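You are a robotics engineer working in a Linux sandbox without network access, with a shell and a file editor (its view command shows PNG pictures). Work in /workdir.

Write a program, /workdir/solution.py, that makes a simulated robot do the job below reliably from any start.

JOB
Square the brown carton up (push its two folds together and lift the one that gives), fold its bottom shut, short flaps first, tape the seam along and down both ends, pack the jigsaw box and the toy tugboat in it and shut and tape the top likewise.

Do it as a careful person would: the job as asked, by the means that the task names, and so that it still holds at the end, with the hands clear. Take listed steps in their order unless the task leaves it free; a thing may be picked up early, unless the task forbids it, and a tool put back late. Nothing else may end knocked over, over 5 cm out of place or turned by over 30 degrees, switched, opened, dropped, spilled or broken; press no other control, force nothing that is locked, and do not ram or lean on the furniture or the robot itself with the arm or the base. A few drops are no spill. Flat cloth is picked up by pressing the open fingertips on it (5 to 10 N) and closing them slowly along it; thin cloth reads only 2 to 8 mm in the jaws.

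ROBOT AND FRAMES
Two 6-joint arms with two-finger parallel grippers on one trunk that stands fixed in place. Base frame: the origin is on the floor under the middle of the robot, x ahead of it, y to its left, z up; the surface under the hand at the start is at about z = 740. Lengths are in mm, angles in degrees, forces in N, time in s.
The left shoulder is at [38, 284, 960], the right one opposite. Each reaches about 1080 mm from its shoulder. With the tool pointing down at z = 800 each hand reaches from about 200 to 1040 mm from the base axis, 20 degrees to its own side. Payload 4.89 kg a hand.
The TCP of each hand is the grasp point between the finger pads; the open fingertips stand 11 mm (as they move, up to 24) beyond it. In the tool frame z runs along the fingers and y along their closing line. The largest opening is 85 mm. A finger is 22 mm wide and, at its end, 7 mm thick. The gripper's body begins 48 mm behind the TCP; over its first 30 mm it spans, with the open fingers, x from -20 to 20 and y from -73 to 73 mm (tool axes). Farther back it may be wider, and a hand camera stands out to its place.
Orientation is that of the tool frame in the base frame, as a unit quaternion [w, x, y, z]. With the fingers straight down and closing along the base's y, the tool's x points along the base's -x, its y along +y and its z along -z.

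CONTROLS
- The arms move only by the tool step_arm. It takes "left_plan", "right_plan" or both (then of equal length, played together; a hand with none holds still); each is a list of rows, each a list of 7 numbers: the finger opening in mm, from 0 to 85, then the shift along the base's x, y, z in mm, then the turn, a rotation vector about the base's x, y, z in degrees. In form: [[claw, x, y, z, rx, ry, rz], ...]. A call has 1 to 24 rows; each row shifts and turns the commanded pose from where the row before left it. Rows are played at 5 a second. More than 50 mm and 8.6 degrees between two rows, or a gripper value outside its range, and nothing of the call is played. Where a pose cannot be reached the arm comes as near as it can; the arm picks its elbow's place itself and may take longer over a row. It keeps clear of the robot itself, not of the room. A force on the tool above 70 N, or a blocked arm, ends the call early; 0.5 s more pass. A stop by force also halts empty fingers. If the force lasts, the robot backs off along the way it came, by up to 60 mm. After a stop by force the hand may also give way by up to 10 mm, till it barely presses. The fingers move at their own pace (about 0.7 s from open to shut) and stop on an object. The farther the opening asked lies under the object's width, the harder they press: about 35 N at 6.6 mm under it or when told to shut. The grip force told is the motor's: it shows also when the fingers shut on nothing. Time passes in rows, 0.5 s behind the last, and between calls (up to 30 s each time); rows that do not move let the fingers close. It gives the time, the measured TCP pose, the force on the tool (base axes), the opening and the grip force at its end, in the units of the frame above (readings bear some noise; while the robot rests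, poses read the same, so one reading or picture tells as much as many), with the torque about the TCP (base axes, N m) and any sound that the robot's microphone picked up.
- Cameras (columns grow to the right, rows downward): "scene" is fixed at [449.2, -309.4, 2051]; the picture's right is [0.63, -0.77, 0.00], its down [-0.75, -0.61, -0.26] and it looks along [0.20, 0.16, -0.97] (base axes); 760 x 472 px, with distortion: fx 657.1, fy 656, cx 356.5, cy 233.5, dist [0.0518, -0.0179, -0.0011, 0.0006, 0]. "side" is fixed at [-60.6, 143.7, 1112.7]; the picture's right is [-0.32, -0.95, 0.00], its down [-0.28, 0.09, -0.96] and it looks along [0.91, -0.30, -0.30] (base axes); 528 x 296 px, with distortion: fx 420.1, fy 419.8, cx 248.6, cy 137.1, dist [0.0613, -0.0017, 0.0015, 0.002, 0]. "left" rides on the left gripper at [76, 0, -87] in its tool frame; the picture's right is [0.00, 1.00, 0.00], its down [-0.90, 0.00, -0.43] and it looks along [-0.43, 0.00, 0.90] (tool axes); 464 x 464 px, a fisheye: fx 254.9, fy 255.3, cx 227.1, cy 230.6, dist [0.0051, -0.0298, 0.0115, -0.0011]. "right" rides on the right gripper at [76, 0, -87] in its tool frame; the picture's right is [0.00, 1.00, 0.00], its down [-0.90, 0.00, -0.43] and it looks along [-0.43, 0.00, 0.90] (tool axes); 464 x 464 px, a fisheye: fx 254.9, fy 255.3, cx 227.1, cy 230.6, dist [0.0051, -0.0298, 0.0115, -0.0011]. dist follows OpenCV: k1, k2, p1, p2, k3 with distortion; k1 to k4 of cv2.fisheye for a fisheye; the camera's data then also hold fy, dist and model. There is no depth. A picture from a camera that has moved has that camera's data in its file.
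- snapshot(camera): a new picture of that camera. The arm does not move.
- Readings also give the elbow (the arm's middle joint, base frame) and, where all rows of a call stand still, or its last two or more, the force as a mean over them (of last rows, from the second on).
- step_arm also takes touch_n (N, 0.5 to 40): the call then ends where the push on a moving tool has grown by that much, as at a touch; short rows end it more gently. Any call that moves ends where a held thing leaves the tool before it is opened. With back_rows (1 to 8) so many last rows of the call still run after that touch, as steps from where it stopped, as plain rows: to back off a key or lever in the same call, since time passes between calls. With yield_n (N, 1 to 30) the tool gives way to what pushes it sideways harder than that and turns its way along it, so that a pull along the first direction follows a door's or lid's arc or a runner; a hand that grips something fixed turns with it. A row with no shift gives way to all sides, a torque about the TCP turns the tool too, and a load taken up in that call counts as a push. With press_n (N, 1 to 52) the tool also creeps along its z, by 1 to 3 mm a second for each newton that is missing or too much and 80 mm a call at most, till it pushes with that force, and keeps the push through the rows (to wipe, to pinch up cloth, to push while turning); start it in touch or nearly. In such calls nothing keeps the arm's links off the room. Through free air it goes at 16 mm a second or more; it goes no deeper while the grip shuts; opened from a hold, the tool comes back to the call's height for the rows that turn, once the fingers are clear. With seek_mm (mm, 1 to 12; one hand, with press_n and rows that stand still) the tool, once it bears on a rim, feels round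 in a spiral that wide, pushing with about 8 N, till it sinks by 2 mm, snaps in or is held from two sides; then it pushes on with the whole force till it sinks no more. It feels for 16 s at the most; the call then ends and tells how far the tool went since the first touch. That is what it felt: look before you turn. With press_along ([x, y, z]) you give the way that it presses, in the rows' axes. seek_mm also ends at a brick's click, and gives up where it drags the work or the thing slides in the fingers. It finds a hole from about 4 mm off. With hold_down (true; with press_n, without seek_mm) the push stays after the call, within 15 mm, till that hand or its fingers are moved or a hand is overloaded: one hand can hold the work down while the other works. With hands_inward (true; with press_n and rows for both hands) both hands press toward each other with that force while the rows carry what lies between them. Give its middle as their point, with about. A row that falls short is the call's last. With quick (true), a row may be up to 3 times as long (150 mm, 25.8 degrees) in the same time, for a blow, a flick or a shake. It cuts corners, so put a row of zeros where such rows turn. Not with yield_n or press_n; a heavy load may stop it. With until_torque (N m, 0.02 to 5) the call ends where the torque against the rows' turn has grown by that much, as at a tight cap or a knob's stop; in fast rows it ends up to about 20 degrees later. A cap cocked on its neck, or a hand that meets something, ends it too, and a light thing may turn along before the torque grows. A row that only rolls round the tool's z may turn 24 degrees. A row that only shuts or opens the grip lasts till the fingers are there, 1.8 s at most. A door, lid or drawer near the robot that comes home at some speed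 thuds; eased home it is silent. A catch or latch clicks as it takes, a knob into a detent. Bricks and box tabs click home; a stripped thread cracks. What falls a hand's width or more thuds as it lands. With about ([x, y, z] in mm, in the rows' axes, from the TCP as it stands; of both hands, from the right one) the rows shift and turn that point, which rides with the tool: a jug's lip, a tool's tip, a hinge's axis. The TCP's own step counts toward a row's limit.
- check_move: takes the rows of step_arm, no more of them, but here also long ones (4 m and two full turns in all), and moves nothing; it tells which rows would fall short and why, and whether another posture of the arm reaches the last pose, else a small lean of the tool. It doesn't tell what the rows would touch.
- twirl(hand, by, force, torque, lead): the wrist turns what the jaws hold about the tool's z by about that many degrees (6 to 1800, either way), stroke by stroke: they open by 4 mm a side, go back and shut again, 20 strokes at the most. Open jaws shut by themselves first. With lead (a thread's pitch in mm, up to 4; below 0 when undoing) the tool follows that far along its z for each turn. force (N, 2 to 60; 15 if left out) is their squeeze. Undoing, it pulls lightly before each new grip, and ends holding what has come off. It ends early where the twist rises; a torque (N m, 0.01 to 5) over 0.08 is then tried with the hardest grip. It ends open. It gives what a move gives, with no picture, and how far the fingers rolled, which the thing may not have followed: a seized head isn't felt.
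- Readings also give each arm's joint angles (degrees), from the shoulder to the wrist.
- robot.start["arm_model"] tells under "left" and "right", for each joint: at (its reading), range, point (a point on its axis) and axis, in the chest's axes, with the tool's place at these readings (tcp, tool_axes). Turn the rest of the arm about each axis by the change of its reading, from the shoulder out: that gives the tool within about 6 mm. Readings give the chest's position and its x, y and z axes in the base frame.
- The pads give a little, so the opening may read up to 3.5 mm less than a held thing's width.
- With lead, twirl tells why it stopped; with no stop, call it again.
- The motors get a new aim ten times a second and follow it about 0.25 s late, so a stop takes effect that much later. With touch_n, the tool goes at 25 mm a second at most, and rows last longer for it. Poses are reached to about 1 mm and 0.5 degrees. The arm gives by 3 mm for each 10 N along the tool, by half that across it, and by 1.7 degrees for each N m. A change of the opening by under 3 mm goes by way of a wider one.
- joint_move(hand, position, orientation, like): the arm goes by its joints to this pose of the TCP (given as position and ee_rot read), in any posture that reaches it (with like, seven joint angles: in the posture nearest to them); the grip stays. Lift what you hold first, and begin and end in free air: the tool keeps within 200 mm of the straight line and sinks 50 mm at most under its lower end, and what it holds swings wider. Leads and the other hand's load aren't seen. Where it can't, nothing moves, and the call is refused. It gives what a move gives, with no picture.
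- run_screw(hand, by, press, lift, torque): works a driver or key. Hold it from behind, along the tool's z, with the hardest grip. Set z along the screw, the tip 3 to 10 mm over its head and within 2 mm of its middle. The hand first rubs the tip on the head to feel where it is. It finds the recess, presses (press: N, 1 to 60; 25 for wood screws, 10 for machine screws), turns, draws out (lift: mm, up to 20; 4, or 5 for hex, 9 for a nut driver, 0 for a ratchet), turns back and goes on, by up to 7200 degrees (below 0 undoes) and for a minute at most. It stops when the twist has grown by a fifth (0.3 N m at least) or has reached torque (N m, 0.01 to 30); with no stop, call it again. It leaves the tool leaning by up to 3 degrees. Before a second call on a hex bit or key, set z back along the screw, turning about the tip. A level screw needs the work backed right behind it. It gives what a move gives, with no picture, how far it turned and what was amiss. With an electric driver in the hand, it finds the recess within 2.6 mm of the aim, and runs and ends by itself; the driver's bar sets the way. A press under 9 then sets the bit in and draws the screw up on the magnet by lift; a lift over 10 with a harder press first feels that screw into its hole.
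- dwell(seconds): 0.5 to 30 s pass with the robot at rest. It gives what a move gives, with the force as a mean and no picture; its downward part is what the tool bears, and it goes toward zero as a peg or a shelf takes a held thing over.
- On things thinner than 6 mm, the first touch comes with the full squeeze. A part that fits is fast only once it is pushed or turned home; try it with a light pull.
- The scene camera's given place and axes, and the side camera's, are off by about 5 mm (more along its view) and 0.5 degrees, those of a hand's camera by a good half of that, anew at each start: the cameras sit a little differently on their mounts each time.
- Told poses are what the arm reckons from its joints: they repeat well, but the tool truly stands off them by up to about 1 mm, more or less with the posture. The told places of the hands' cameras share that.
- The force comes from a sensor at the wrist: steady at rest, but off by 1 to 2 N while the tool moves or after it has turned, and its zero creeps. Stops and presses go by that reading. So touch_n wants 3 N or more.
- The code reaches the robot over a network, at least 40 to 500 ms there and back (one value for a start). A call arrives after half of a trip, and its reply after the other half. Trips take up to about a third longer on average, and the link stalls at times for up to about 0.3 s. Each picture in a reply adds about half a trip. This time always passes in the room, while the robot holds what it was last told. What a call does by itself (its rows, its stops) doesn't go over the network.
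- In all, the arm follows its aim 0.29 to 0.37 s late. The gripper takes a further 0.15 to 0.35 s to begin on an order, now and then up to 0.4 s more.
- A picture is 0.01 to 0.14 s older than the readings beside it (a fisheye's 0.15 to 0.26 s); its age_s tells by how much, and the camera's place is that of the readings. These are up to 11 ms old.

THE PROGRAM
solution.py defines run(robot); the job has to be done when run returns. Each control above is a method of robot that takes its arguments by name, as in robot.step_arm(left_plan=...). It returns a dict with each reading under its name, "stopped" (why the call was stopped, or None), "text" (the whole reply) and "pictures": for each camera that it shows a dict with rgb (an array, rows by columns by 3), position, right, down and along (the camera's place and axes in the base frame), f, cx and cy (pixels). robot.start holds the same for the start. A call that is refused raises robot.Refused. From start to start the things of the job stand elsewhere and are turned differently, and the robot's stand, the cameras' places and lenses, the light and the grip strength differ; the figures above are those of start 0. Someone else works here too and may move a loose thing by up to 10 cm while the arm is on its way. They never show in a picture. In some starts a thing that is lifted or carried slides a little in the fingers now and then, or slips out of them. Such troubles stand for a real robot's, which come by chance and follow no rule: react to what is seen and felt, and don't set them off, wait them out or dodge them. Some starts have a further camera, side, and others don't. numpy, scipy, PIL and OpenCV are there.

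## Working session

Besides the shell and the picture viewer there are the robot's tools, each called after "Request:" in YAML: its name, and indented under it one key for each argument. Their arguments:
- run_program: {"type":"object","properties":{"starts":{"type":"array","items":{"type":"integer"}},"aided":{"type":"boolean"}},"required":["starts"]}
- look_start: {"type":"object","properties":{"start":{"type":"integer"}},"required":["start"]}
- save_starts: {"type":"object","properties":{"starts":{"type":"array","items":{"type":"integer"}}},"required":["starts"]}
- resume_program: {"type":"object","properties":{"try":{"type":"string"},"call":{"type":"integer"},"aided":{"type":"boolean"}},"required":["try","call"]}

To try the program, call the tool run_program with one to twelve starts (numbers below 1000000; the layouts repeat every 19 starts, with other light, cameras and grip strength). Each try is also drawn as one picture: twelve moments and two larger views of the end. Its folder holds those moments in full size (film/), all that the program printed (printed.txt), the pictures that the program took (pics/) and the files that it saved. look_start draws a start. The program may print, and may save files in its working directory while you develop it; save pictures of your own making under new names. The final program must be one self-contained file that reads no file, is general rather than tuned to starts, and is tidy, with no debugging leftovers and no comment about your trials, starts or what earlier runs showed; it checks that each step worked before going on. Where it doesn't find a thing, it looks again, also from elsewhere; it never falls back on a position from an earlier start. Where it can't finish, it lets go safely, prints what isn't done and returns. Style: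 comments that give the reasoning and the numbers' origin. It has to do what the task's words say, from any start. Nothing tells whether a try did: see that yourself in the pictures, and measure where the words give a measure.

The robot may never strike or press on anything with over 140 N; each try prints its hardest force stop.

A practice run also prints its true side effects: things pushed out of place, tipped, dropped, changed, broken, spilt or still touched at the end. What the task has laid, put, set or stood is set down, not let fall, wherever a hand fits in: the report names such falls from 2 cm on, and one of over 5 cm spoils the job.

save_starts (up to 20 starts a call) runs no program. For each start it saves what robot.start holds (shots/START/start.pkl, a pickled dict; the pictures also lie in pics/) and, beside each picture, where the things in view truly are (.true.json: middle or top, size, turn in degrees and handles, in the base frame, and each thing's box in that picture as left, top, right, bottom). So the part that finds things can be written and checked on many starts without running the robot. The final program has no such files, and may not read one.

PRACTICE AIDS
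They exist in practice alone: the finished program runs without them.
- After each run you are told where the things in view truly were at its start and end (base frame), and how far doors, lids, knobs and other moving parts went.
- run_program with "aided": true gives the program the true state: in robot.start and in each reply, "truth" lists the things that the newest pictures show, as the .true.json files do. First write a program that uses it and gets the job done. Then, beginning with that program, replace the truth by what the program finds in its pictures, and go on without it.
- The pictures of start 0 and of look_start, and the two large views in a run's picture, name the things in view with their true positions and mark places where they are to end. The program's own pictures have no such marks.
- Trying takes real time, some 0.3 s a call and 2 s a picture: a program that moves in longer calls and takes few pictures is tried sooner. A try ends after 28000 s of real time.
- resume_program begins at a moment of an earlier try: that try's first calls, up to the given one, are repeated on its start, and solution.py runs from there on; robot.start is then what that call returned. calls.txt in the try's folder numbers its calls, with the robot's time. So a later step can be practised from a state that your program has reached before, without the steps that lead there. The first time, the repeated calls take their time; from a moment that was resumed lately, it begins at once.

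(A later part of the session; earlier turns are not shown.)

Request:
run_program:
  starts: [20,6,27,40,41,43,47,49,50,52,53,56]
  aided: true

```text
start 20: the program ran to its end; ended at 1163 s after 363 calls; force stops 0; side effects: none; picture: runs/044_start20/film.png
truly, at the start (base frame, mm): brown carton middle [718.0, -127.0, 742.0], turned -63.0 degrees; jigsaw box middle [679.0, 155.0, 760.0], turned -152.0 degrees; brown carton inside top [673.0, -150.0, 818.0], turned -63.0 degrees; toy tugboat middle [575.0, 50.0, 763.0], turned -8.0 degrees; brown carton back bottom flap middle [702.0, -304.0, 751.0], turned to 0.0 degrees (shut 90.0, open 0.0); brown carton front bottom flap middle [634.0, -170.0, 742.0], turned to 0.0 degrees (shut 90.0, open 0.0); brown carton right bottom flap middle [722.0, -333.0, 744.0], turned to -0.0 degrees (shut 90.0, open 0.0); brown carton left bottom flap middle [622.0, -137.0, 748.0], turned to 0.0 degrees (shut 90.0, open 0.0); brown carton back wall middle [786.0, -261.0, 751.0], turned to 178.0 degrees (shut 90.0, open 0.0); brown carton right wall middle [802.0, -292.0, 744.0], turned to 2.0 degrees (shut 90.0, open 0.0); brown carton left wall middle [702.0, -96.0, 748.0], turned to 2.0 degrees (shut 90.0, open 0.0); brown carton back top flap middle [869.0, -218.0, 751.0], turned to 0.0 degrees (shut 90.0, open 0.0); brown carton right top flap middle [882.0, -251.0, 744.0], turned to -0.0 degrees (shut 90.0, open 0.0); brown carton front top flap middle [801.0, -85.0, 742.0], turned to 0.0 degrees (shut 90.0, open 0.0); brown carton left top flap middle [782.0, -55.0, 748.0], turned to 0.0 degrees (shut 90.0, open 0.0)
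truly, at the end (base frame, mm): brown carton middle [695.0, -228.0, 797.0], turned 170.0 degrees; jigsaw box middle [734.0, -156.0, 766.0], turned -101.0 degrees; brown carton inside top [709.0, -153.0, 748.0], turned 170.0 degrees; toy tugboat middle [665.0, -137.0, 770.0], turned -99.0 degrees
truly, parts that move: brown carton back bottom flap turns from 90 (shut) to 0 (open) degrees: 0 at the start, 0 to 90.5 on the way, 90 at the end; brown carton front bottom flap turns from 90 (shut) to 0 (open) degrees: 0 at the start, 0 to 90.5 on the way, 90 at the end; brown carton right bottom flap turns from 90 (shut) to 0 (open) degrees: -0 at the start, -0.2 to 153.2 on the way, 89.7 at the end; brown carton left bottom flap turns from 90 (shut) to 0 (open) degrees: 0 at the start, -0.1 to 154.8 on the way, 89.7 at the end; brown carton back wall turns from 90 (shut) to 0 (open) degrees: 178 at the start, 51.6 to 178 on the way, 91 at the end; brown carton right wall turns from 90 (shut) to 0 (open) degrees: 2 at the start, 2 to 128.4 on the way, 89 at the end; brown carton left wall turns from 90 (shut) to 0 (open) degrees: 2 at the start, 2 to 128.4 on the way, 89 at the end; brown carton back top flap turns from 90 (shut) to 0 (open) degrees: 0 at the start, -50.3 to 90.5 on the way, 53.4 at the end
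Trouble while trying to tape the top: the right hand lost what it held.
The gun has slipped from the fingers.
Trouble while trying to tape the top: a place is out of reach.
Trouble while trying to tape the top: there is no way to drag the gun.
Not done: tape the top; put the tape gun back; take the hands away.

start 6: the program ran to its end; ended at 1245 s after 376 calls; force stops 0; side effects: none; picture: runs/044_start6/film.png
truly, at the start (base frame, mm): brown carton middle [616.0, -41.0, 742.0], turned -61.0 degrees; jigsaw box middle [607.0, 234.0, 760.0], turned -92.0 degrees; brown carton inside top [573.0, -65.0, 818.0], turned -61.0 degrees; toy tugboat middle [473.0, 194.0, 763.0], turned -154.0 degrees; brown carton back bottom flap middle [607.0, -218.0, 751.0], turned to 0.0 degrees (shut 90.0, open 0.0); brown carton right bottom flap middle [628.0, -247.0, 744.0], turned to -0.0 degrees (shut 90.0, open 0.0); brown carton back wall middle [689.0, -172.0, 751.0], turned to 178.0 degrees (shut 90.0, open 0.0); brown carton right wall middle [706.0, -203.0, 744.0], turned to 2.0 degrees (shut 90.0, open 0.0); brown carton front bottom flap middle [534.0, -87.0, 742.0], turned to 0.0 degrees (shut 90.0, open 0.0); brown carton back top flap middle [771.0, -126.0, 751.0], turned to 0.0 degrees (shut 90.0, open 0.0); brown carton right top flap middle [785.0, -159.0, 744.0], turned to -0.0 degrees (shut 90.0, open 0.0); brown carton left bottom flap middle [520.0, -54.0, 748.0], turned to 0.0 degrees (shut 90.0, open 0.0); brown carton left wall middle [599.0, -11.0, 748.0], turned to 2.0 degrees (shut 90.0, open 0.0); brown carton front top flap middle [698.0, 4.0, 742.0], turned to 0.0 degrees (shut 90.0, open 0.0); leaflet middle [936.0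, 153.0, 873.0], turned -48.0 degrees; brown carton left top flap middle [677.0, 33.0, 748.0], turned to 0.0 degrees (shut 90.0, open 0.0)
truly, at the end (base frame, mm): brown carton middle [692.0, -180.0, 871.0], turned 23.0 degrees; jigsaw box middle [607.0, 234.0, 760.0], turned -92.0 degrees; brown carton inside top [662.0, -109.0, 921.0], turned 23.0 degrees; toy tugboat middle [473.0, 194.0, 763.0], turned -154.0 degrees
truly, parts that move: brown carton back bottom flap turns from 90 (shut) to 0 (open) degrees: 0 at the start, 0 to 90.5 on the way, 90.4 at the end; brown carton right bottom flap turns from 90 (shut) to 0 (open) degrees: -0 at the start, -1.3 to 153.9 on the way, 93.4 at the end; brown carton back wall turns from 90 (shut) to 0 (open) degrees: 178 at the start, 49.8 to 178 on the way, 91.5 at the end; brown carton right wall turns from 90 (shut) to 0 (open) degrees: 2 at the start, 2 to 130.2 on the way, 88.5 at the end; brown carton front bottom flap turns from 90 (shut) to 0 (open) degrees: 0 at the start, 0 to 90.6 on the way, 90.5 at the end; brown carton back top flap turns from 90 (shut) to 0 (open) degrees: 0 at the start, -1 to 0.4 on the way, -0.1 at the end; brown carton right top flap turns from 90 (shut) to 0 (open) degrees: -0 at the start, -0 to 0.1 on the way, 0 at the end; brown carton left bottom flap turns from 90 (shut) to 0 (open) degrees: 0 at the start, 0 to 156.2 on the way, 94.9 at the end
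Trouble while trying to tape the bottom: there is no tape down an end.
Trouble while trying to tape the bottom: there is no tape down an end.
Trouble while trying to tape the bottom: there is no tape down an end.
Not done: tape the bottom; tip the carton on its side; tip it upright; spread its top flaps; pack the jigsaw box; pack the toy tugboat; fold the short top flaps; fold the long top flaps; tape the top; put the tape gun back; take the hands away.

start 27: the program ran to its end; ended at 1494 s after 434 calls; force stops 0; side effects: none; picture: runs/044_start27/film.png
truly, at the start (base frame, mm): jigsaw box middle [991.0, 71.0, 760.0], turned -72.0 degrees; brown carton inside top [782.0, -169.0, 818.0], turned -98.0 degrees; toy tugboat middle [817.0, 134.0, 763.0], turned 53.0 degrees; brown carton back bottom flap middle [718.0, -312.0, 751.0], turned to 0.0 degrees (shut 90.0, open 0.0); brown carton right bottom flap middle [717.0, -347.0, 744.0], turned to -0.0 degrees (shut 90.0, open 0.0); brown carton front bottom flap middle [738.0, -163.0, 742.0], turned to 0.0 degrees (shut 90.0, open 0.0); brown carton back wall middle [811.0, -325.0, 751.0], turned to 178.0 degrees (shut 90.0, open 0.0); brown carton right wall middle [806.0, -360.0, 744.0], turned to 2.0 degrees (shut 90.0, open 0.0); brown carton left bottom flap middle [747.0, -129.0, 748.0], turned to 0.0 degrees (shut 90.0, open 0.0)
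truly, at the end (base frame, mm): brown carton middle [721.0, -275.0, 797.0], turned 169.0 degrees; jigsaw box middle [758.0, -203.0, 766.0], turned 79.0 degrees; brown carton inside top [736.0, -199.0, 748.0], turned 169.0 degrees; toy tugboat middle [693.0, -180.0, 770.0], turned -100.0 degrees
truly, parts that move: brown carton back bottom flap turns from 90 (shut) to 0 (open) degrees: 0 at the start, 0 to 90.5 on the way, 90 at the end; brown carton right bottom flap turns from 90 (shut) to 0 (open) degrees: -0 at the start, -0 to 154.8 on the way, 89.7 at the end; brown carton front bottom flap turns from 90 (shut) to 0 (open) degrees: 0 at the start, 0 to 90.5 on the way, 90 at the end; brown carton back wall turns from 90 (shut) to 0 (open) degrees: 178 at the start, 51.3 to 178 on the way, 92.1 at the end; brown carton right wall turns from 90 (shut) to 0 (open) degrees: 2 at the start, 2 to 128.7 on the way, 87.9 at the end; brown carton left bottom flap turns from 90 (shut) to 0 (open) degrees: 0 at the start, 0 to 154.6 on the way, 89.7 at the end; brown carton left wall turns from 90 (shut) to 0 (open) degrees: 2 at the start, 2 to 128.7 on the way, 87.9 at the end; brown carton left top flap turns from 90 (shut) to 0 (open) degrees: 0 at the start, 0 to 156.3 on the way, 95 at the end
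Trouble while trying to tape the bottom: the right hand lost what it held.
The gun has slipped from the fingers.
The carton is packed and taped.

start 40: the program ran to its end; ended at 1209 s after 372 calls; force stops 0; side effects: none; picture: runs/044_start40/film.png
truly, at the start (base frame, mm): brown carton middle [639.0, -128.0, 742.0], turned -29.0 degrees; jigsaw box middle [569.0, 128.0, 760.0], turned -85.0 degrees; brown carton inside top [615.0, -171.0, 818.0], turned -29.0 degrees; toy tugboat middle [438.0, 15.0, 763.0], turned 132.0 degrees; brown carton back bottom flap middle [724.0, -283.0, 751.0], turned to 0.0 degrees (shut 90.0, open 0.0); brown carton front bottom flap middle [593.0, -210.0, 742.0], turned to 0.0 degrees (shut 90.0, open 0.0); brown carton left bottom flap middle [564.0, -190.0, 748.0], turned to 0.0 degrees (shut 90.0, open 0.0); brown carton right bottom flap middle [757.0, -296.0, 744.0], turned to -0.0 degrees (shut 90.0, open 0.0); brown carton back wall middle [770.0, -200.0, 751.0], turned to 178.0 degrees (shut 90.0, open 0.0); brown carton left wall middle [608.0, -111.0, 748.0], turned to 2.0 degrees (shut 90.0, open 0.0); brown carton right wall middle [801.0, -218.0, 744.0], turned to 2.0 degrees (shut 90.0, open 0.0); brown carton left top flap middle [651.0, -32.0, 748.0], turned to 0.0 degrees (shut 90.0, open 0.0); brown carton back top flap middle [815.0, -118.0, 751.0], turned to 0.0 degrees (shut 90.0, open 0.0); brown carton front top flap middle [684.0, -46.0, 742.0], turned to 0.0 degrees (shut 90.0, open 0.0); brown carton right top flap middle [844.0, -139.0, 744.0], turned to -0.0 degrees (shut 90.0, open 0.0)
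truly, at the end (base frame, mm): brown carton middle [665.0, -199.0, 797.0], turned 170.0 degrees; jigsaw box middle [702.0, -128.0, 766.0], turned 81.0 degrees; brown carton inside top [678.0, -123.0, 748.0], turned 170.0 degrees; toy tugboat middle [633.0, -125.0, 770.0], turned 82.0 degrees
truly, parts that move: brown carton back bottom flap turns from 90 (shut) to 0 (open) degrees: 0 at the start, 0 to 90.5 on the way, 90 at the end; brown carton front bottom flap turns from 90 (shut) to 0 (open) degrees: 0 at the start, 0 to 90.5 on the way, 90 at the end; brown carton left bottom flap turns from 90 (shut) to 0 (open) degrees: 0 at the start, 0 to 154.3 on the way, 89.7 at the end; brown carton right bottom flap turns from 90 (shut) to 0 (open) degrees: -0 at the start, -0 to 154.9 on the way, 89.7 at the end; brown carton back wall turns from 90 (shut) to 0 (open) degrees: 178 at the start, 51.6 to 178 on the way, 91.4 at the end; brown carton left wall turns from 90 (shut) to 0 (open) degrees: 2 at the start, 2 to 128.4 on the way, 88.6 at the end; brown carton right wall turns from 90 (shut) to 0 (open) degrees: 2 at the start, 2 to 128.4 on the way, 88.6 at the end; brown carton left top flap turns from 90 (shut) to 0 (open) degrees: 0 at the start, 0 to 156.4 on the way, 95 at the end
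The carton is packed and taped.

start 41: the program ran to its end; ended at 1380 s after 406 calls; force stops 0; side effects: none; picture: runs/044_start41/film.png
truly, at the start (base frame, mm): brown carton middle [679.0, -103.0, 742.0], turned -66.0 degrees; jigsaw box middle [706.0, 149.0, 760.0], turned -93.0 degrees; brown carton inside top [634.0, -123.0, 818.0], turned -66.0 degrees; toy tugboat middle [484.0, 58.0, 763.0], turned 125.0 degrees; brown carton back bottom flap middle [654.0, -278.0, 751.0], turned to 0.0 degrees (shut 90.0, open 0.0); brown carton right bottom flap middle [672.0, -308.0, 744.0], turned to -0.0 degrees (shut 90.0, open 0.0); brown carton front bottom flap middle [593.0, -141.0, 742.0], turned to 0.0 degrees (shut 90.0, open 0.0); brown carton left bottom flap middle [583.0, -107.0, 748.0], turned to 0.0 degrees (shut 90.0, open 0.0); brown carton back wall middle [740.0, -240.0, 751.0], turned to 178.0 degrees (shut 90.0, open 0.0); brown carton right wall middle [754.0, -272.0, 744.0], turned to 2.0 degrees (shut 90.0, open 0.0); brown carton left wall middle [665.0, -70.0, 748.0], turned to 2.0 degrees (shut 90.0, open 0.0); brown carton back top flap middle [826.0, -202.0, 751.0], turned to 0.0 degrees (shut 90.0, open 0.0); brown carton right top flap middle [836.0, -235.0, 744.0], turned to -0.0 degrees (shut 90.0, open 0.0); brown carton front top flap middle [765.0, -65.0, 742.0], turned to 0.0 degrees (shut 90.0, open 0.0); brown carton left top flap middle [747.0, -34.0, 748.0], turned to 0.0 degrees (shut 90.0, open 0.0)
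truly, at the end (base frame, mm): brown carton middle [719.0, -246.0, 797.0], turned 172.0 degrees; jigsaw box middle [753.0, -174.0, 766.0], turned -98.0 degrees; brown carton inside top [729.0, -170.0, 748.0], turned 172.0 degrees; toy tugboat middle [686.0, -153.0, 770.0], turned -97.0 degrees
truly, parts that move: brown carton back bottom flap turns from 90 (shut) to 0 (open) degrees: 0 at the start, 0 to 90.5 on the way, 90 at the end; brown carton right bottom flap turns from 90 (shut) to 0 (open) degrees: -0 at the start, -2.4 to 154.5 on the way, 89.7 at the end; brown carton front bottom flap turns from 90 (shut) to 0 (open) degrees: 0 at the start, 0 to 90.5 on the way, 90 at the end; brown carton left bottom flap turns from 90 (shut) to 0 (open) degrees: 0 at the start, -0.1 to 156 on the way, 89.7 at the end; brown carton back wall turns from 90 (shut) to 0 (open) degrees: 178 at the start, 51.1 to 178 on the way, 91.6 at the end; brown carton right wall turns from 90 (shut) to 0 (open) degrees: 2 at the start, 2 to 128.9 on the way, 88.4 at the end; brown carton left wall turns from 90 (shut) to 0 (open) degrees: 2 at the start, 2 to 128.9 on the way, 88.4 at the end; brown carton back top flap turns from 90 (shut) to 0 (open) degrees: 0 at the start, -47.7 to 90.4 on the way, 90.4 at the end
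Trouble while trying to pack the toy tugboat: the left hand lost what it held.
The toy tugboat has slipped from the fingers.
The carton is packed and taped.

start 43: the program ran to its end; ended at 1615 s after 517 calls; force stops 0; side effects: none; picture: runs/044_start43/film.png
truly, at the start (base frame, mm): brown carton middle [586.0, 47.0, 742.0], turned -64.0 degrees; jigsaw box middle [483.0, 217.0, 760.0], turned -177.0 degrees; brown carton inside top [541.0, 25.0, 818.0], turned -64.0 degrees; toy tugboat middle [333.0, 171.0, 763.0], turned -151.0 degrees; brown carton back bottom flap middle [569.0, -129.0, 751.0], turned to 0.0 degrees (shut 90.0, open 0.0); brown carton back wall middle [653.0, -87.0, 751.0], turned to 178.0 degrees (shut 90.0, open 0.0); brown carton right bottom flap middle [588.0, -159.0, 744.0], turned to -0.0 degrees (shut 90.0, open 0.0); brown carton front bottom flap middle [502.0, 5.0, 742.0], turned to 0.0 degrees (shut 90.0, open 0.0); brown carton right wall middle [668.0, -119.0, 744.0], turned to 2.0 degrees (shut 90.0, open 0.0); brown carton left bottom flap middle [490.0, 38.0, 748.0], turned to 0.0 degrees (shut 90.0, open 0.0); brown carton left wall middle [570.0, 78.0, 748.0], turned to 2.0 degrees (shut 90.0, open 0.0); brown carton back top flap middle [737.0, -46.0, 751.0], turned to 0.0 degrees (shut 90.0, open 0.0); brown carton right top flap middle [749.0, -79.0, 744.0], turned to -0.0 degrees (shut 90.0, open 0.0); brown carton front top flap middle [670.0, 89.0, 742.0], turned to 0.0 degrees (shut 90.0, open 0.0); brown carton left top flap middle [651.0, 118.0, 748.0], turned to 0.0 degrees (shut 90.0, open 0.0)
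truly, at the end (base frame, mm): brown carton middle [573.0, -88.0, 797.0], turned 143.0 degrees; jigsaw box middle [637.0, -42.0, 766.0], turned 54.0 degrees; brown carton inside top [619.0, -27.0, 748.0], turned 143.0 degrees; toy tugboat middle [577.0, -8.0, 770.0], turned 55.0 degrees
truly, parts that move: brown carton back bottom flap turns from 90 (shut) to 0 (open) degrees: 0 at the start, 0 to 90.5 on the way, 90 at the end; brown carton back wall turns from 90 (shut) to 0 (open) degrees: 178 at the start, 51.4 to 178 on the way, 91.1 at the end; brown carton right bottom flap turns from 90 (shut) to 0 (open) degrees: -0 at the start, -0 to 154.1 on the way, 89.7 at the end; brown carton front bottom flap turns from 90 (shut) to 0 (open) degrees: 0 at the start, 0 to 90.6 on the way, 90 at the end; brown carton right wall turns from 90 (shut) to 0 (open) degrees: 2 at the start, 2 to 128.6 on the way, 88.9 at the end; brown carton left bottom flap turns from 90 (shut) to 0 (open) degrees: 0 at the start, 0 to 155.1 on the way, 89.7 at the end; brown carton left wall turns from 90 (shut) to 0 (open) degrees: 2 at the start, 2 to 128.6 on the way, 88.9 at the end; brown carton back top flap turns from 90 (shut) to 0 (open) degrees: 0 at the start, -49.1 to 90.5 on the way, 90.5 at the end
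Trouble while trying to tape the bottom: there is no tape down an end.
Trouble while trying to tape the bottom: there is no tape down an end.
The carton is packed and taped.

start 47: the program ran to its end; ended at 1260 s after 374 calls; force stops 0; side effects: none; picture: runs/044_start47/film.png
truly, at the start (base frame, mm): brown carton middle [597.0, 40.0, 742.0], turned -61.0 degrees; jigsaw box middle [399.0, 195.0, 760.0], turned 5.0 degrees; brown carton inside top [553.0, 16.0, 818.0], turned -61.0 degrees; toy tugboat middle [388.0, 19.0, 763.0], turned -87.0 degrees; brown carton right bottom flap middle [607.0, -165.0, 744.0], turned to -0.0 degrees (shut 90.0, open 0.0); brown carton back bottom flap middle [587.0, -137.0, 751.0], turned to 0.0 degrees (shut 90.0, open 0.0); brown carton right wall middle [686.0, -122.0, 744.0], turned to 2.0 degrees (shut 90.0, open 0.0); brown carton back wall middle [669.0, -91.0, 751.0], turned to 178.0 degrees (shut 90.0, open 0.0); brown carton right top flap middle [765.0, -78.0, 744.0], turned to -0.0 degrees (shut 90.0, open 0.0); brown carton back top flap middle [751.0, -46.0, 751.0], turned to 0.0 degrees (shut 90.0, open 0.0); brown carton front bottom flap middle [514.0, -5.0, 742.0], turned to 0.0 degrees (shut 90.0, open 0.0); brown carton left top flap middle [658.0, 114.0, 748.0], turned to 0.0 degrees (shut 90.0, open 0.0); brown carton left bottom flap middle [501.0, 27.0, 748.0], turned to 0.0 degrees (shut 90.0, open 0.0); brown carton left wall middle [580.0, 71.0, 748.0], turned to 2.0 degrees (shut 90.0, open 0.0); brown carton front top flap middle [679.0, 86.0, 742.0], turned to 0.0 degrees (shut 90.0, open 0.0); leaflet middle [937.0, 147.0, 873.0], turned -49.0 degrees
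truly, at the end (base frame, mm): brown carton middle [626.0, -99.0, 797.0], turned 170.0 degrees; jigsaw box middle [664.0, -26.0, 766.0], turned 80.0 degrees; brown carton inside top [639.0, -23.0, 748.0], turned 170.0 degrees; toy tugboat middle [595.0, -19.0, 770.0], turned 82.0 degrees
truly, parts that move: brown carton right bottom flap turns from 90 (shut) to 0 (open) degrees: -0 at the start, -0.1 to 154.6 on the way, 89.7 at the end; brown carton back bottom flap turns from 90 (shut) to 0 (open) degrees: 0 at the start, 0 to 90.5 on the way, 90 at the end; brown carton right wall turns from 90 (shut) to 0 (open) degrees: 2 at the start, 2 to 128.8 on the way, 88.8 at the end; brown carton back wall turns from 90 (shut) to 0 (open) degrees: 178 at the start, 51.2 to 178 on the way, 91.2 at the end; brown carton right top flap turns from 90 (shut) to 0 (open) degrees: -0 at the start, -1.5 to 153.4 on the way, 93.2 at the end; brown carton back top flap turns from 90 (shut) to 0 (open) degrees: 0 at the start, -49.3 to 90.5 on the way, 90.5 at the end; brown carton front bottom flap turns from 90 (shut) to 0 (open) degrees: 0 at the start, 0 to 90.5 on the way, 90 at the end; brown carton left top flap turns from 90 (shut) to 0 (open) degrees: 0 at the start, 0 to 156.8 on the way, 95.3 at the end
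The carton is packed and taped.

start 49: the program ran to its end; ended at 1364 s after 386 calls; force stops 0; side effects: none; picture: runs/044_start49/film.png
truly, at the start (base frame, mm): brown carton middle [711.0, -189.0, 742.0], turned -71.0 degrees; jigsaw box middle [736.0, 122.0, 760.0], turned -7.0 degrees; brown carton inside top [664.0, -205.0, 818.0], turned -71.0 degrees; toy tugboat middle [413.0, -9.0, 763.0], turned 92.0 degrees; brown carton front bottom flap middle [622.0, -219.0, 742.0], turned to 0.0 degrees (shut 90.0, open 0.0); brown carton back bottom flap middle [670.0, -361.0, 751.0], turned to 0.0 degrees (shut 90.0, open 0.0); brown carton left bottom flap middle [615.0, -185.0, 748.0], turned to 0.0 degrees (shut 90.0, open 0.0); brown carton right bottom flap middle [685.0, -393.0, 744.0], turned to -0.0 degrees (shut 90.0, open 0.0); brown carton left wall middle [700.0, -156.0, 748.0], turned to 2.0 degrees (shut 90.0, open 0.0); brown carton back wall middle [759.0, -331.0, 751.0], turned to 178.0 degrees (shut 90.0, open 0.0); brown carton right wall middle [770.0, -365.0, 744.0], turned to 2.0 degrees (shut 90.0, open 0.0); brown carton left top flap middle [785.0, -127.0, 748.0], turned to 0.0 degrees (shut 90.0, open 0.0); brown carton front top flap middle [800.0, -159.0, 742.0], turned to 0.0 degrees (shut 90.0, open 0.0); brown carton back top flap middle [848.0, -301.0, 751.0], turned to 0.0 degrees (shut 90.0, open 0.0)
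truly, at the end (base frame, mm): brown carton middle [727.0, -297.0, 797.0], turned 172.0 degrees; jigsaw box middle [764.0, -226.0, 766.0], turned 81.0 degrees; brown carton inside top [739.0, -222.0, 748.0], turned 172.0 degrees; toy tugboat middle [696.0, -205.0, 770.0], turned -97.0 degrees
truly, parts that move: brown carton front bottom flap turns from 90 (shut) to 0 (open) degrees: 0 at the start, 0 to 90.6 on the way, 90 at the end; brown carton back bottom flap turns from 90 (shut) to 0 (open) degrees: 0 at the start, 0 to 90.5 on the way, 90 at the end; brown carton left bottom flap turns from 90 (shut) to 0 (open) degrees: 0 at the start, 0 to 155.2 on the way, 89.7 at the end; brown carton right bottom flap turns from 90 (shut) to 0 (open) degrees: -0 at the start, -0 to 154.6 on the way, 89.7 at the end; brown carton left wall turns from 90 (shut) to 0 (open) degrees: 2 at the start, 2 to 128.3 on the way, 88.9 at the end; brown carton back wall turns from 90 (shut) to 0 (open) degrees: 178 at the start, 51.7 to 178 on the way, 91.1 at the end; brown carton right wall turns from 90 (shut) to 0 (open) degrees: 2 at the start, 2 to 128.3 on the way, 88.9 at the end; brown carton left top flap turns from 90 (shut) to 0 (open) degrees: 0 at the start, 0 to 155.6 on the way, 94.5 at the end
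The carton is packed and taped.

start 50: the program ran to its end; ended at 1282 s after 369 calls; force stops 0; side effects: none; picture: runs/044_start50/film.png
truly, at the start (base frame, mm): brown carton middle [695.0, -32.0, 742.0], turned -82.0 degrees; jigsaw box middle [454.0, 114.0, 760.0], turned 7.0 degrees; brown carton inside top [646.0, -39.0, 818.0], turned -82.0 degrees; toy tugboat middle [387.0, -48.0, 763.0], turned -42.0 degrees; brown carton right bottom flap middle [631.0, -228.0, 744.0], turned to -0.0 degrees (shut 90.0, open 0.0); brown carton back bottom flap middle [623.0, -194.0, 751.0], turned to 0.0 degrees (shut 90.0, open 0.0); brown carton right wall middle [720.0, -216.0, 744.0], turned to 2.0 degrees (shut 90.0, open 0.0); brown carton back wall middle [715.0, -181.0, 751.0], turned to 178.0 degrees (shut 90.0, open 0.0); brown carton right top flap middle [809.0, -203.0, 744.0], turned to -0.0 degrees (shut 90.0, open 0.0); brown carton back top flap middle [808.0, -168.0, 751.0], turned to 0.0 degrees (shut 90.0, open 0.0); brown carton left top flap middle [779.0, 15.0, 748.0], turned to 0.0 degrees (shut 90.0, open 0.0); brown carton left wall middle [690.0, 3.0, 748.0], turned to 2.0 degrees (shut 90.0, open 0.0); brown carton left bottom flap middle [601.0, -10.0, 748.0], turned to 0.0 degrees (shut 90.0, open 0.0); brown carton front bottom flap middle [602.0, -45.0, 742.0], turned to 0.0 degrees (shut 90.0, open 0.0); leaflet middle [986.0, 53.0, 873.0], turned -48.0 degrees; brown carton front top flap middle [788.0, -19.0, 742.0], turned to 0.0 degrees (shut 90.0, open 0.0)
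truly, at the end (base frame, mm): brown carton middle [652.0, -217.0, 797.0], turned 161.0 degrees; jigsaw box middle [702.0, -153.0, 766.0], turned 71.0 degrees; brown carton inside top [677.0, -144.0, 748.0], turned 161.0 degrees; toy tugboat middle [639.0, -122.0, 770.0], turned -110.0 degrees
truly, parts that move: brown carton right bottom flap turns from 90 (shut) to 0 (open) degrees: -0 at the start, -0.3 to 154.8 on the way, 89.7 at the end; brown carton back bottom flap turns from 90 (shut) to 0 (open) degrees: 0 at the start, 0 to 90.6 on the way, 90 at the end; brown carton right wall turns from 90 (shut) to 0 (open) degrees: 2 at the start, 2 to 129.3 on the way, 89.5 at the end; brown carton back wall turns from 90 (shut) to 0 (open) degrees: 178 at the start, 50.7 to 178 on the way, 90.5 at the end; brown carton right top flap turns from 90 (shut) to 0 (open) degrees: -0 at the start, -1.5 to 153.3 on the way, 93.9 at the end; brown carton back top flap turns from 90 (shut) to 0 (open) degrees: 0 at the start, -49.1 to 90.5 on the way, 90.5 at the end; brown carton left top flap turns from 90 (shut) to 0 (open) degrees: 0 at the start, 0 to 155.9 on the way, 94.7 at the end; brown carton left wall turns from 90 (shut) to 0 (open) degrees: 2 at the start, 2 to 129.3 on the way, 89.5 at the end
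The carton is packed and taped.

start 52: the program ran to its end; ended at 1250 s after 373 calls; force stops 0; side effects: none; picture: runs/044_start52/film.png
truly, at the start (base frame, mm): brown carton middle [573.0, 72.0, 742.0], turned -34.0 degrees; jigsaw box middle [561.0, 296.0, 760.0], turned -10.0 degrees; brown carton inside top [546.0, 31.0, 818.0], turned -34.0 degrees; toy tugboat middle [328.0, 158.0, 763.0], turned -134.0 degrees; brown carton back bottom flap middle [645.0, -90.0, 751.0], turned to 0.0 degrees (shut 90.0, open 0.0); brown carton right bottom flap middle [676.0, -106.0, 744.0], turned to -0.0 degrees (shut 90.0, open 0.0); brown carton front bottom flap middle [521.0, -6.0, 742.0], turned to 0.0 degrees (shut 90.0, open 0.0); brown carton left top flap middle [595.0, 166.0, 748.0], turned to 0.0 degrees (shut 90.0, open 0.0); brown carton left bottom flap middle [494.0, 17.0, 748.0], turned to 0.0 degrees (shut 90.0, open 0.0); brown carton front top flap middle [626.0, 150.0, 742.0], turned to 0.0 degrees (shut 90.0, open 0.0); brown carton back wall middle [698.0, -12.0, 751.0], turned to 178.0 degrees (shut 90.0, open 0.0); brown carton right wall middle [727.0, -32.0, 744.0], turned to 2.0 degrees (shut 90.0, open 0.0); brown carton left wall middle [544.0, 92.0, 748.0], turned to 2.0 degrees (shut 90.0, open 0.0); brown carton back top flap middle [750.0, 66.0, 751.0], turned to 0.0 degrees (shut 90.0, open 0.0); leaflet middle [948.0, 197.0, 873.0], turned -51.0 degrees
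truly, at the end (base frame, mm): brown carton middle [631.0, -44.0, 797.0], turned 170.0 degrees; jigsaw box middle [669.0, 27.0, 766.0], turned -99.0 degrees; brown carton inside top [644.0, 31.0, 748.0], turned 170.0 degrees; toy tugboat middle [598.0, 33.0, 770.0], turned 80.0 degrees
truly, parts that move: brown carton back bottom flap turns from 90 (shut) to 0 (open) degrees: 0 at the start, 0 to 90.5 on the way, 90 at the end; brown carton right bottom flap turns from 90 (shut) to 0 (open) degrees: -0 at the start, -0.3 to 154.7 on the way, 89.7 at the end; brown carton front bottom flap turns from 90 (shut) to 0 (open) degrees: 0 at the start, 0 to 90.5 on the way, 90 at the end; brown carton left top flap turns from 90 (shut) to 0 (open) degrees: 0 at the start, 0 to 156.1 on the way, 94.9 at the end; brown carton left bottom flap turns from 90 (shut) to 0 (open) degrees: 0 at the start, 0 to 155.4 on the way, 89.7 at the end; brown carton front top flap turns from 90 (shut) to 0 (open) degrees: 0 at the start, -49.4 to 90.5 on the way, 90.5 at the end; brown carton back wall turns from 90 (shut) to 0 (open) degrees: 178 at the start, 51.7 to 178 on the way, 91.3 at the end; brown carton right wall turns from 90 (shut) to 0 (open) degrees: 2 at the start, 2 to 128.3 on the way, 88.7 at the end
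The carton is packed and taped.

start 53: the program ran to its end; ended at 1430 s after 402 calls; force stops 0; side effects: none; picture: runs/044_start53/film.png
truly, at the start (base frame, mm): brown carton middle [644.0, -16.0, 742.0], turned -51.0 degrees; jigsaw box middle [680.0, 201.0, 760.0], turned 172.0 degrees; brown carton inside top [605.0, -47.0, 818.0], turned -51.0 degrees; toy tugboat middle [459.0, 199.0, 763.0], turned 88.0 degrees; brown carton back bottom flap middle [665.0, -191.0, 751.0], turned to 0.0 degrees (shut 90.0, open 0.0); brown carton right bottom flap middle [690.0, -216.0, 744.0], turned to -0.0 degrees (shut 90.0, open 0.0); brown carton back wall middle [738.0, -133.0, 751.0], turned to 178.0 degrees (shut 90.0, open 0.0); brown carton right wall middle [760.0, -160.0, 744.0], turned to 2.0 degrees (shut 90.0, open 0.0); brown carton left top flap middle [692.0, 68.0, 748.0], turned to 0.0 degrees (shut 90.0, open 0.0); brown carton front bottom flap middle [571.0, -75.0, 742.0], turned to 0.0 degrees (shut 90.0, open 0.0); brown carton left bottom flap middle [552.0, -45.0, 748.0], turned to 0.0 degrees (shut 90.0, open 0.0); brown carton back top flap middle [811.0, -74.0, 751.0], turned to 0.0 degrees (shut 90.0, open 0.0); brown carton left wall middle [622.0, 11.0, 748.0], turned to 2.0 degrees (shut 90.0, open 0.0); brown carton right top flap middle [830.0, -104.0, 744.0], turned to -0.0 degrees (shut 90.0, open 0.0); brown carton front top flap middle [717.0, 43.0, 742.0], turned to 0.0 degrees (shut 90.0, open 0.0); red tape gun middle [963.0, -325.0, 769.0], turned 57.0 degrees
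truly, at the end (base frame, mm): brown carton middle [658.0, -142.0, 797.0], turned 159.0 degrees; jigsaw box middle [711.0, -78.0, 766.0], turned 69.0 degrees; brown carton inside top [685.0, -71.0, 748.0], turned 159.0 degrees; toy tugboat middle [643.0, -61.0, 770.0], turned 70.0 degrees
truly, parts that move: brown carton back bottom flap turns from 90 (shut) to 0 (open) degrees: 0 at the start, 0 to 90.6 on the way, 90 at the end; brown carton right bottom flap turns from 90 (shut) to 0 (open) degrees: -0 at the start, -0.1 to 155.2 on the way, 89.7 at the end; brown carton back wall turns from 90 (shut) to 0 (open) degrees: 178 at the start, 51.7 to 178 on the way, 90.3 at the end; brown carton right wall turns from 90 (shut) to 0 (open) degrees: 2 at the start, 2 to 128.3 on the way, 89.7 at the end; brown carton left top flap turns from 90 (shut) to 0 (open) degrees: 0 at the start, 0 to 156.6 on the way, 95.1 at the end; brown carton front bottom flap turns from 90 (shut) to 0 (open) degrees: 0 at the start, 0 to 90.6 on the way, 90 at the end; brown carton left bottom flap turns from 90 (shut) to 0 (open) degrees: 0 at the start, -0.2 to 154.8 on the way, 89.7 at the end; brown carton back top flap turns from 90 (shut) to 0 (open) degrees: 0 at the start, -50.8 to 90.6 on the way, 90.6 at the end
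The carton is packed and taped.

start 56: the program ran to its end; ended at 1300 s after 366 calls; force stops 0; side effects: none; picture: runs/044_start56/film.png
truly, at the start (base frame, mm): brown carton middle [707.0, -30.0, 742.0], turned -59.0 degrees; jigsaw box middle [723.0, 221.0, 760.0], turned 127.0 degrees; brown carton inside top [664.0, -55.0, 818.0], turned -59.0 degrees; toy tugboat middle [510.0, 128.0, 763.0], turned 74.0 degrees; brown carton back bottom flap middle [703.0, -207.0, 751.0], turned to 0.0 degrees (shut 90.0, open 0.0); brown carton right bottom flap middle [724.0, -235.0, 744.0], turned to -0.0 degrees (shut 90.0, open 0.0); brown carton front bottom flap middle [626.0, -78.0, 742.0], turned to 0.0 degrees (shut 90.0, open 0.0); brown carton back wall middle [784.0, -159.0, 751.0], turned to 178.0 degrees (shut 90.0, open 0.0); brown carton left bottom flap middle [612.0, -46.0, 748.0], turned to 0.0 degrees (shut 90.0, open 0.0); brown carton right wall middle [802.0, -189.0, 744.0], turned to 2.0 degrees (shut 90.0, open 0.0); brown carton left wall middle [689.0, 0.0, 748.0], turned to 2.0 degrees (shut 90.0, open 0.0); brown carton back top flap middle [864.0, -111.0, 751.0], turned to 0.0 degrees (shut 90.0, open 0.0); brown carton right top flap middle [879.0, -143.0, 744.0], turned to -0.0 degrees (shut 90.0, open 0.0); brown carton front top flap middle [788.0, 18.0, 742.0], turned to 0.0 degrees (shut 90.0, open 0.0); brown carton left top flap middle [766.0, 46.0, 748.0], turned to 0.0 degrees (shut 90.0, open 0.0)
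truly, at the end (base frame, mm): brown carton middle [701.0, -170.0, 797.0], turned 160.0 degrees; jigsaw box middle [751.0, -106.0, 766.0], turned -109.0 degrees; brown carton inside top [727.0, -97.0, 748.0], turned 160.0 degrees; toy tugboat middle [683.0, -90.0, 770.0], turned 70.0 degrees
truly, parts that move: brown carton back bottom flap turns from 90 (shut) to 0 (open) degrees: 0 at the start, 0 to 90.5 on the way, 90 at the end; brown carton right bottom flap turns from 90 (shut) to 0 (open) degrees: -0 at the start, -0 to 153.8 on the way, 89.7 at the end; brown carton front bottom flap turns from 90 (shut) to 0 (open) degrees: 0 at the start, 0 to 90.5 on the way, 90 at the end; brown carton back wall turns from 90 (shut) to 0 (open) degrees: 178 at the start, 50.7 to 178 on the way, 90.7 at the end; brown carton left bottom flap turns from 90 (shut) to 0 (open) degrees: 0 at the start, 0 to 154 on the way, 89.7 at the end; brown carton right wall turns from 90 (shut) to 0 (open) degrees: 2 at the start, 2 to 129.3 on the way, 89.3 at the end; brown carton left wall turns from 90 (shut) to 0 (open) degrees: 2 at the start, 2 to 129.3 on the way, 89.3 at the end; brown carton back top flap turns from 90 (shut) to 0 (open) degrees: 0 at the start, -49.6 to 90.5 on the way, 90.5 at the end
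The carton is packed and taped.
```

```bash
cd /workdir/dev; cat l.sh; for r in 44.6 44.43; do ./l.sh $r 'tape#|FAIL|roller' | cut -c1-330 | head -40; done; ./l.sh 44.20 '' | tail -32 | cut -c1-200
```

```text
#!/usr/bin/env python3
"l.sh [run[.start]] [grep regex]"
import sys,re,os; sys.path.insert(0,'/workdir/dev'); from rd import *
a=sys.argv[1:]; x=a.pop(0) if a and re.fullmatch(r'[\d.]+',a[0]) else None
for d in rundirs(x):
    print('#####',os.path.basename(d))
    if os.path.exists(d+'/log.txt'):
        for l in open(d+'/log.txt'):
            if not a or re.search(a[0],l): print(l.rstrip())
    if os.path.exists(d+'/printed.txt'): print(open(d+'/printed.txt').read()[-600:],end='')
##### 044_start6
  tape#183 alike 0.00 med 0.77 min 0.51
  tape#183 alike 0.00 med 0.61 min 0.39
  tape#183 alike 0.00 med 0.34 min 0.31
  tape#183 alike 0.00 med 0.30 min 0.26
  tape#187 alike 0.00 med 0.82 min 0.75
  tape#187 alike 0.00 med 0.79 min 0.74
  tape#187 alike 1.00 med 0.07 min 0.03
  tape#187 alike 1.00 med 0.04 min 0.00
  roller 126,-53:3.4,-0.7e0,4 126,-53:5.5,-0.2e0,4 126,-20:4.2,-1.1e0,4 102,14:-0.6,0.4e-2,4 102,12:-1.8,7.5e-2,4 60,12:-0.8,7.5e-2,4 18,12:0.1,7.1e-2,4 -23,12:0.0,7.7e-2,4 -64,12:-0.5,8.5e-2,4 -106,12:-0.4,7.7e-2,4 -126,-3:-1.9,0.4e-2,4 -126,-9:-4.3,0.1e-2,4 -126,-28:-4.2,0.5e-2,4 -126,-56:-5.0,0.8e-1,4 -171,-56:-1.3,-0.2e-1,4
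  FAIL#187 Failed('there is no tape down an end') check_tape:1885 < tape:1867 C[689,-179,871] y22 t90 Kb=90 Fb=90 Lb=95 W=89 Rb=94
  tape#265 alike 0.00 med 0.76 min 0.56
  tape#265 alike 0.00 med 0.64 min 0.38
  tape#265 alike 0.00 med 0.35 min 0.29
  tape#265 alike 0.00 med 0.27 min 0.25
  tape#269 alike 0.00 med 0.82 min 0.74
  tape#269 alike 0.00 med 0.78 min 0.74
  tape#269 alike 1.00 med 0.06 min 0.05
  tape#269 alike 1.00 med 0.06 min 0.02
  roller 126,-53:4.5,1.3e0,4 126,-53:2.6,0.3e2,4 126,-53:5.7,0.7e2,4 126,-20:5.6,-0.1e2,4 102,14:0.0,1.2e2,4 102,12:-1.1,8.4e2,4 60,12:0.2,7.6e2,4 18,12:0.5,7.9e2,4 -23,12:0.1,8.4e2,4 -64,12:-0.1,5.2e2,4 -64,12:-1.2,8.9e2,3 -106,12:-1.9,9.3e2,4 -106,12:-1.1,5.9e2,5 -126,-3:-2.5,1.6e1,4 -126,-9:-5.3,2.1e1,4 -126,-28:-4.8,1.9e0,4 
  FAIL#269 Failed('there is no tape down an end') check_tape:1885 < tape:1867 C[690,-179,871] y22 t90 Kb=90 Fb=90 Lb=95 W=89 Rb=94
  tape#365 alike 0.00 med 0.76 min 0.51
  tape#365 alike 0.00 med 0.59 min 0.38
  tape#365 alike 0.00 med 0.33 min 0.24
  tape#365 alike 0.00 med 0.30 min 0.27
  tape#369 alike 0.00 med 0.83 min 0.77
  tape#369 alike 0.00 med 0.76 min 0.74
  tape#369 alike 1.00 med 0.08 min 0.03
  tape#369 alike 0.91 med 0.08 min 0.00
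  roller 126,-53:3.6,-1.1e0,4 126,-53:4.7,-0.3e1,4 126,-20:5.1,-0.7e-0,4 102,14:-1.4,0.0e-0,4 102,12:-2.3,7.7e-0,4 60,12:-0.6,7.4e-0,4 18,12:-0.8,7.1e-0,4 -23,12:-0.5,7.1e-0,4 -64,12:-1.3,6.8e-0,4 -106,12:-0.9,7.6e-0,4 -126,-3:-3.1,0.3e-0,4 -126,-9:-6.1,-0.1e-0,4 -126,-9:-4.1,-0.1e-1,4 -126,-28:-6.4,0.1e-1,4 -126,-56:-5.4,0.3e-2
  FAIL#369 Failed('there is no tape down an end') check_tape:1885 < tape:1867 C[692,-180,871] y23 t90 Kb=90 Fb=90 Lb=95 W=88 Rb=93
Trouble while trying to tape the bottom: there is no tape down an end.
Trouble while trying to tape the bottom: there is no tape down an end.
Trouble while trying to tape the bottom: there is no tape down an end.
Not done: tape the bottom; tip the carton on its side; tip it upright; spread its top flaps; pack the jigsaw box; pack the toy tugboat; fold the short top flaps; fold the long top flaps; tape the top; put the tape gun back; take the hands away.
##### 044_start43
  tape#172 alike 0.07 med 0.44 min 0.13
  tape#172 alike 0.00 med 0.52 min 0.22
  tape#172 alike 0.00 med 0.73 min 0.66
  tape#172 alike 0.00 med 0.82 min 0.68
  tape#179 alike 0.00 med 0.83 min 0.50
  tape#179 alike 0.00 med 0.80 min 0.54
  tape#179 alike 0.64 med 0.04 min 0.03
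  tape#179 alike 0.64 med 0.05 min 0.03
  roller 126,-53:3.8,-0.4e0,4 126,-53:4.9,0.3e1,4 126,-20:4.7,-0.6e1,4 102,14:-1.1,1.0e0,4 102,12:-2.0,6.9e0,4 60,12:-0.5,5.3e0,4 60,12:-1.6,8.4e0,2 18,12:-0.5,7.7e0,3 -23,12:-0.1,7.2e0,3 -64,12:-0.4,6.9e0,3 -106,12:-0.7,7.0e0,3 -126,-3:-3.7,2.2e0,3 -126,-9:-5.7,1.4e0,3 -126,-28:-5.6,1.1e-1,3 -126,-56:-6.0,2.4e-1,3 -171,-56:-1.1
  FAIL#179 Failed('there is no tape down an end') check_tape:1885 < tape:1867 C[572,-83,871] y-38 t90 Kb=90 Fb=90 Lb=94 W=89 Rb=94
  tape#248 alike 0.13 med 0.41 min 0.09
  tape#248 alike 0.00 med 0.48 min 0.15
  tape#248 alike 0.00 med 0.79 min 0.69
  tape#248 alike 0.00 med 0.85 min 0.72
  tape#256 alike 0.00 med 0.83 min 0.53
  tape#256 alike 0.00 med 0.80 min 0.58
  tape#256 alike 0.73 med 0.04 min 0.01
  tape#256 alike 0.82 med 0.07 min 0.03
  roller 126,-53:3.7,-0.2e0,4 126,-53:6.5,-0.3e1,4 126,-20:5.6,-0.9e3,4 102,14:-0.4,-0.2e3,4 102,12:-1.0,9.5e3,4 102,12:0.1,7.1e3,5 60,12:0.6,6.9e3,5 18,12:0.4,7.8e3,5 -23,12:-0.1,7.3e3,5 -64,12:0.2,6.9e3,5 -106,12:-0.5,8.3e3,5 -126,-3:-5.4,1.4e1,5 -126,-9:-6.8,0.9e1,5 -126,-9:-5.2,0.4e-1,5 -126,-28:-5.6,1.5e-1,5 -126,-56:-5.5,1
  FAIL#256 Failed('there is no tape down an end') check_tape:1885 < tape:1867 C[574,-85,871] y-36 t90 Kb=90 Kt=2 Fb=90 Lb=94 W=89 Rb=94
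  tape#323 alike 0.13 med 0.42 min 0.10
  tape#323 alike 0.00 med 0.45 min 0.14
  tape#323 alike 0.00 med 0.79 min 0.73
  tape#323 alike 0.00 med 0.84 min 0.78
  tape#331 alike 0.00 med 0.82 min 0.56
  tape#331 alike 0.00 med 0.81 min 0.58
  tape#331 alike 0.00 med 0.67 min 0.55
  tape#331 alike 0.00 med 0.65 min 0.51
  roller 126,-53:4.0,-1.2e0,4 126,-53:6.4,0.2e2,4 126,-20:5.6,-1.1e3,4 102,14:-1.2,0.5e3,4 102,12:-1.9,7.3e3,4 60,12:-0.6,7.9e3,4 18,12:0.3,8.0e3,4 -23,12:-0.2,9.5e3,4 -23,12:-1.1,8.0e3,5 -64,12:0.3,8.2e3,5 -106,12:-0.7,7.0e3,5 -126,-3:-4.6,2.9e1,5 -126,-9:-5.9,1.3e1,5 -126,-28:-5.8,1.9e0,5 -126,-56:-5.4,2.1e0,5 -171,-56:-1.6,1.
  tape#506 alike 0.07 med 0.44 min 0.13
  tape#506 alike 0.07 med 0.49 min 0.13
  tape#506 alike 0.00 med 0.85 min 0.77
  tape#506 alike 0.00 med 0.84 min 0.78
  tape#513 alike 0.00 med 0.85 min 0.57
  tape#513 alike 0.00 med 0.84 min 0.62
  tape#513 alike 0.00 med 0.67 min 0.64
  tape#513 alike 0.00 med 0.64 min 0.62
  roller 126,-53:3.4,-1.2e0,4 126,-53:5.5,0.3e0,4 126,-20:5.2,-0.8e0,4 102,14:-1.4,2.3e0,4 102,12:-0.6,11.9e0,4 102,12:0.2,9.7e0,6 102,12:0.5,8.3e0,7 60,12:0.8,7.5e0,7 18,12:0.1,8.0e0,7 -23,12:-0.4,8.4e0,7 -64,12:0.0,7.6e0,8 -106,12:-0.3,6.4e0,8 -126,-3:-5.7,2.7e0,7 -126,-9:-7.5,1.9e0,7 -126,-9:-5.0,0.8e-2,7 -126,-28:-6.3,1.2e-2
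Trouble while trying to tape the bottom: there is no tape down an end.
  toy area 3564
== 12 fold the short top flaps call 275 t=867 real=1070 C[703,-232,797] y171 t90 Kb=90 Kt=-22 Fb=90 Ft=-22 Lb=90 W=89 Rb=90
  check#280 carton True m0.95 s0.44 [717,-156,-9] err[2.7,0.4,-0.1] C[703,-232,797] y171 t90 Kb=90 Kt=-22 Fb=90 Ft=-22 Lb=90 W=89 Rb=90
== 13 fold the long top flaps call 285 t=927 real=1144 C[704,-232,797] y170 t90 Kb=90 Kt=-22 Fb=90 Ft=-22 Lb=90 Lt=94 W=89 Rb=90 Rt=94
  check#290 carton True m0.89 s0.74 [716,-155,-9] err[0.0,1.0,0.6] C[704,-232,797] y170 t90 Kb=90 Kt=-22 Fb=90 Ft=-22 Lb=90 Lt=94 W=89 Rb=90 Rt=94
== 14 tape the top call 295 t=974 real=1201 C[704,-230,797] y170 t90 Kb=90 Kt=53 Fb=90 Ft=53 Lb=90 Lt=94 W=89 Rb=90 Rt=94
  check#300 carton True m0.99 s0.99 [715,-154,-10] err[-1.5,0.2,0.3] C[704,-230,797] y170 t90 Kb=90 Kt=53 Fb=90 Ft=53 Lb=90 Lt=94 W=89 Rb=90 Rt=94
  check#309 gun True m0.74 s0.94 [1016,-413,52] err[-1.6,-0.2,0.3]
  confirm#312 0.82/0.52
   !315 stopped in row 1 (right hand): the held thing left the tool
  FAIL#315 Failed('the right hand lost what it held') move:1220 < travel:1299 < bring_gun:1804 < tape:1848 C[704,-231,797] y170 t90 Kb=90 Kt=85 Fb=90 Ft=84 Lb=90 Lt=94 W=89 Rb=90 Rt=94
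   !318 stopped in row 4 (left hand): the held thing left the tool
  let go C[701,-230,797] y170 t90 Kb=90 Kt=53 Fb=90 Ft=53 Lb=90 Lt=94 W=89 Rb=90 Rt=94
== 14 tape the top call 323 t=1050 real=1295 C[701,-230,797] y170 t90 Kb=90 Kt=53 Fb=90 Ft=53 Lb=90 Lt=94 W=89 Rb=90 Rt=94
  check#327 carton True m0.99 s1.00 [710,-153,-10] err[-3.2,0.5,-0.1] C[701,-230,797] y170 t90 Kb=90 Kt=53 Fb=90 Ft=53 Lb=90 Lt=94 W=89 Rb=90 Rt=94
  check#336 gun True m0.85 s0.87 [1039,-436,70] err[-5.0,1.3,3.2]
  FAIL#336 Failed('a place is out of reach') travel:1282 < approach:1449 < reach_for:1563 < pick_up:1571 < bring_gun:1803 C[701,-230,797] y170 t90 Kb=90 Kt=90 Fb=90 Ft=90 Lb=90 Lt=94 W=89 Rb=90 Rt=94
   !339 stopped in row 5 (left hand): the held thing left the tool
  let go C[695,-228,797] y170 t90 Kb=90 Kt=53 Fb=90 Ft=53 Lb=90 Lt=94 W=89 Rb=90 Rt=94
== 14 tape the top call 343 t=1110 real=1363 C[695,-228,797] y170 t90 Kb=90 Kt=53 Fb=90 Ft=53 Lb=90 Lt=94 W=89 Rb=90 Rt=94
  check#348 gun True m0.86 s0.77 [1039,-434,69] err[-4.5,2.7,2.4]
  confirm#351 0.89/0.52
  check#356 gun True m0.87 s0.77 [1034,-452,70] err[-3.5,5.4,0.5]
  dragged gun goal [1032,-455,60] now [1034,-452,70]
  FAIL#356 Failed('there is no way to drag the gun') drag:993 < drag:1593 < fetch:1622 < tape:1841 C[695,-228,797] y170 t90 Kb=90 Kt=53 Fb=90 Ft=53 Lb=90 Lt=94 W=89 Rb=90 Rt=94
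  let go C[695,-228,797] y170 t90 Kb=90 Kt=53 Fb=90 Ft=53 Lb=90 Lt=94 W=89 Rb=90 Rt=94
== 99 end call 363 t=1163 real=1410 C[695,-228,797] y170 t90 Kb=90 Kt=53 Fb=90 Ft=53 Lb=90 Lt=94 W=89 Rb=90 Rt=94
Trouble while trying to tape the top: the right hand lost what it held.
The gun has slipped from the fingers.
Trouble while trying to tape the top: a place is out of reach.
Trouble while trying to tape the top: there is no way to drag the gun.
Not done: tape the top; put the tape gun back; take the hands away.
```

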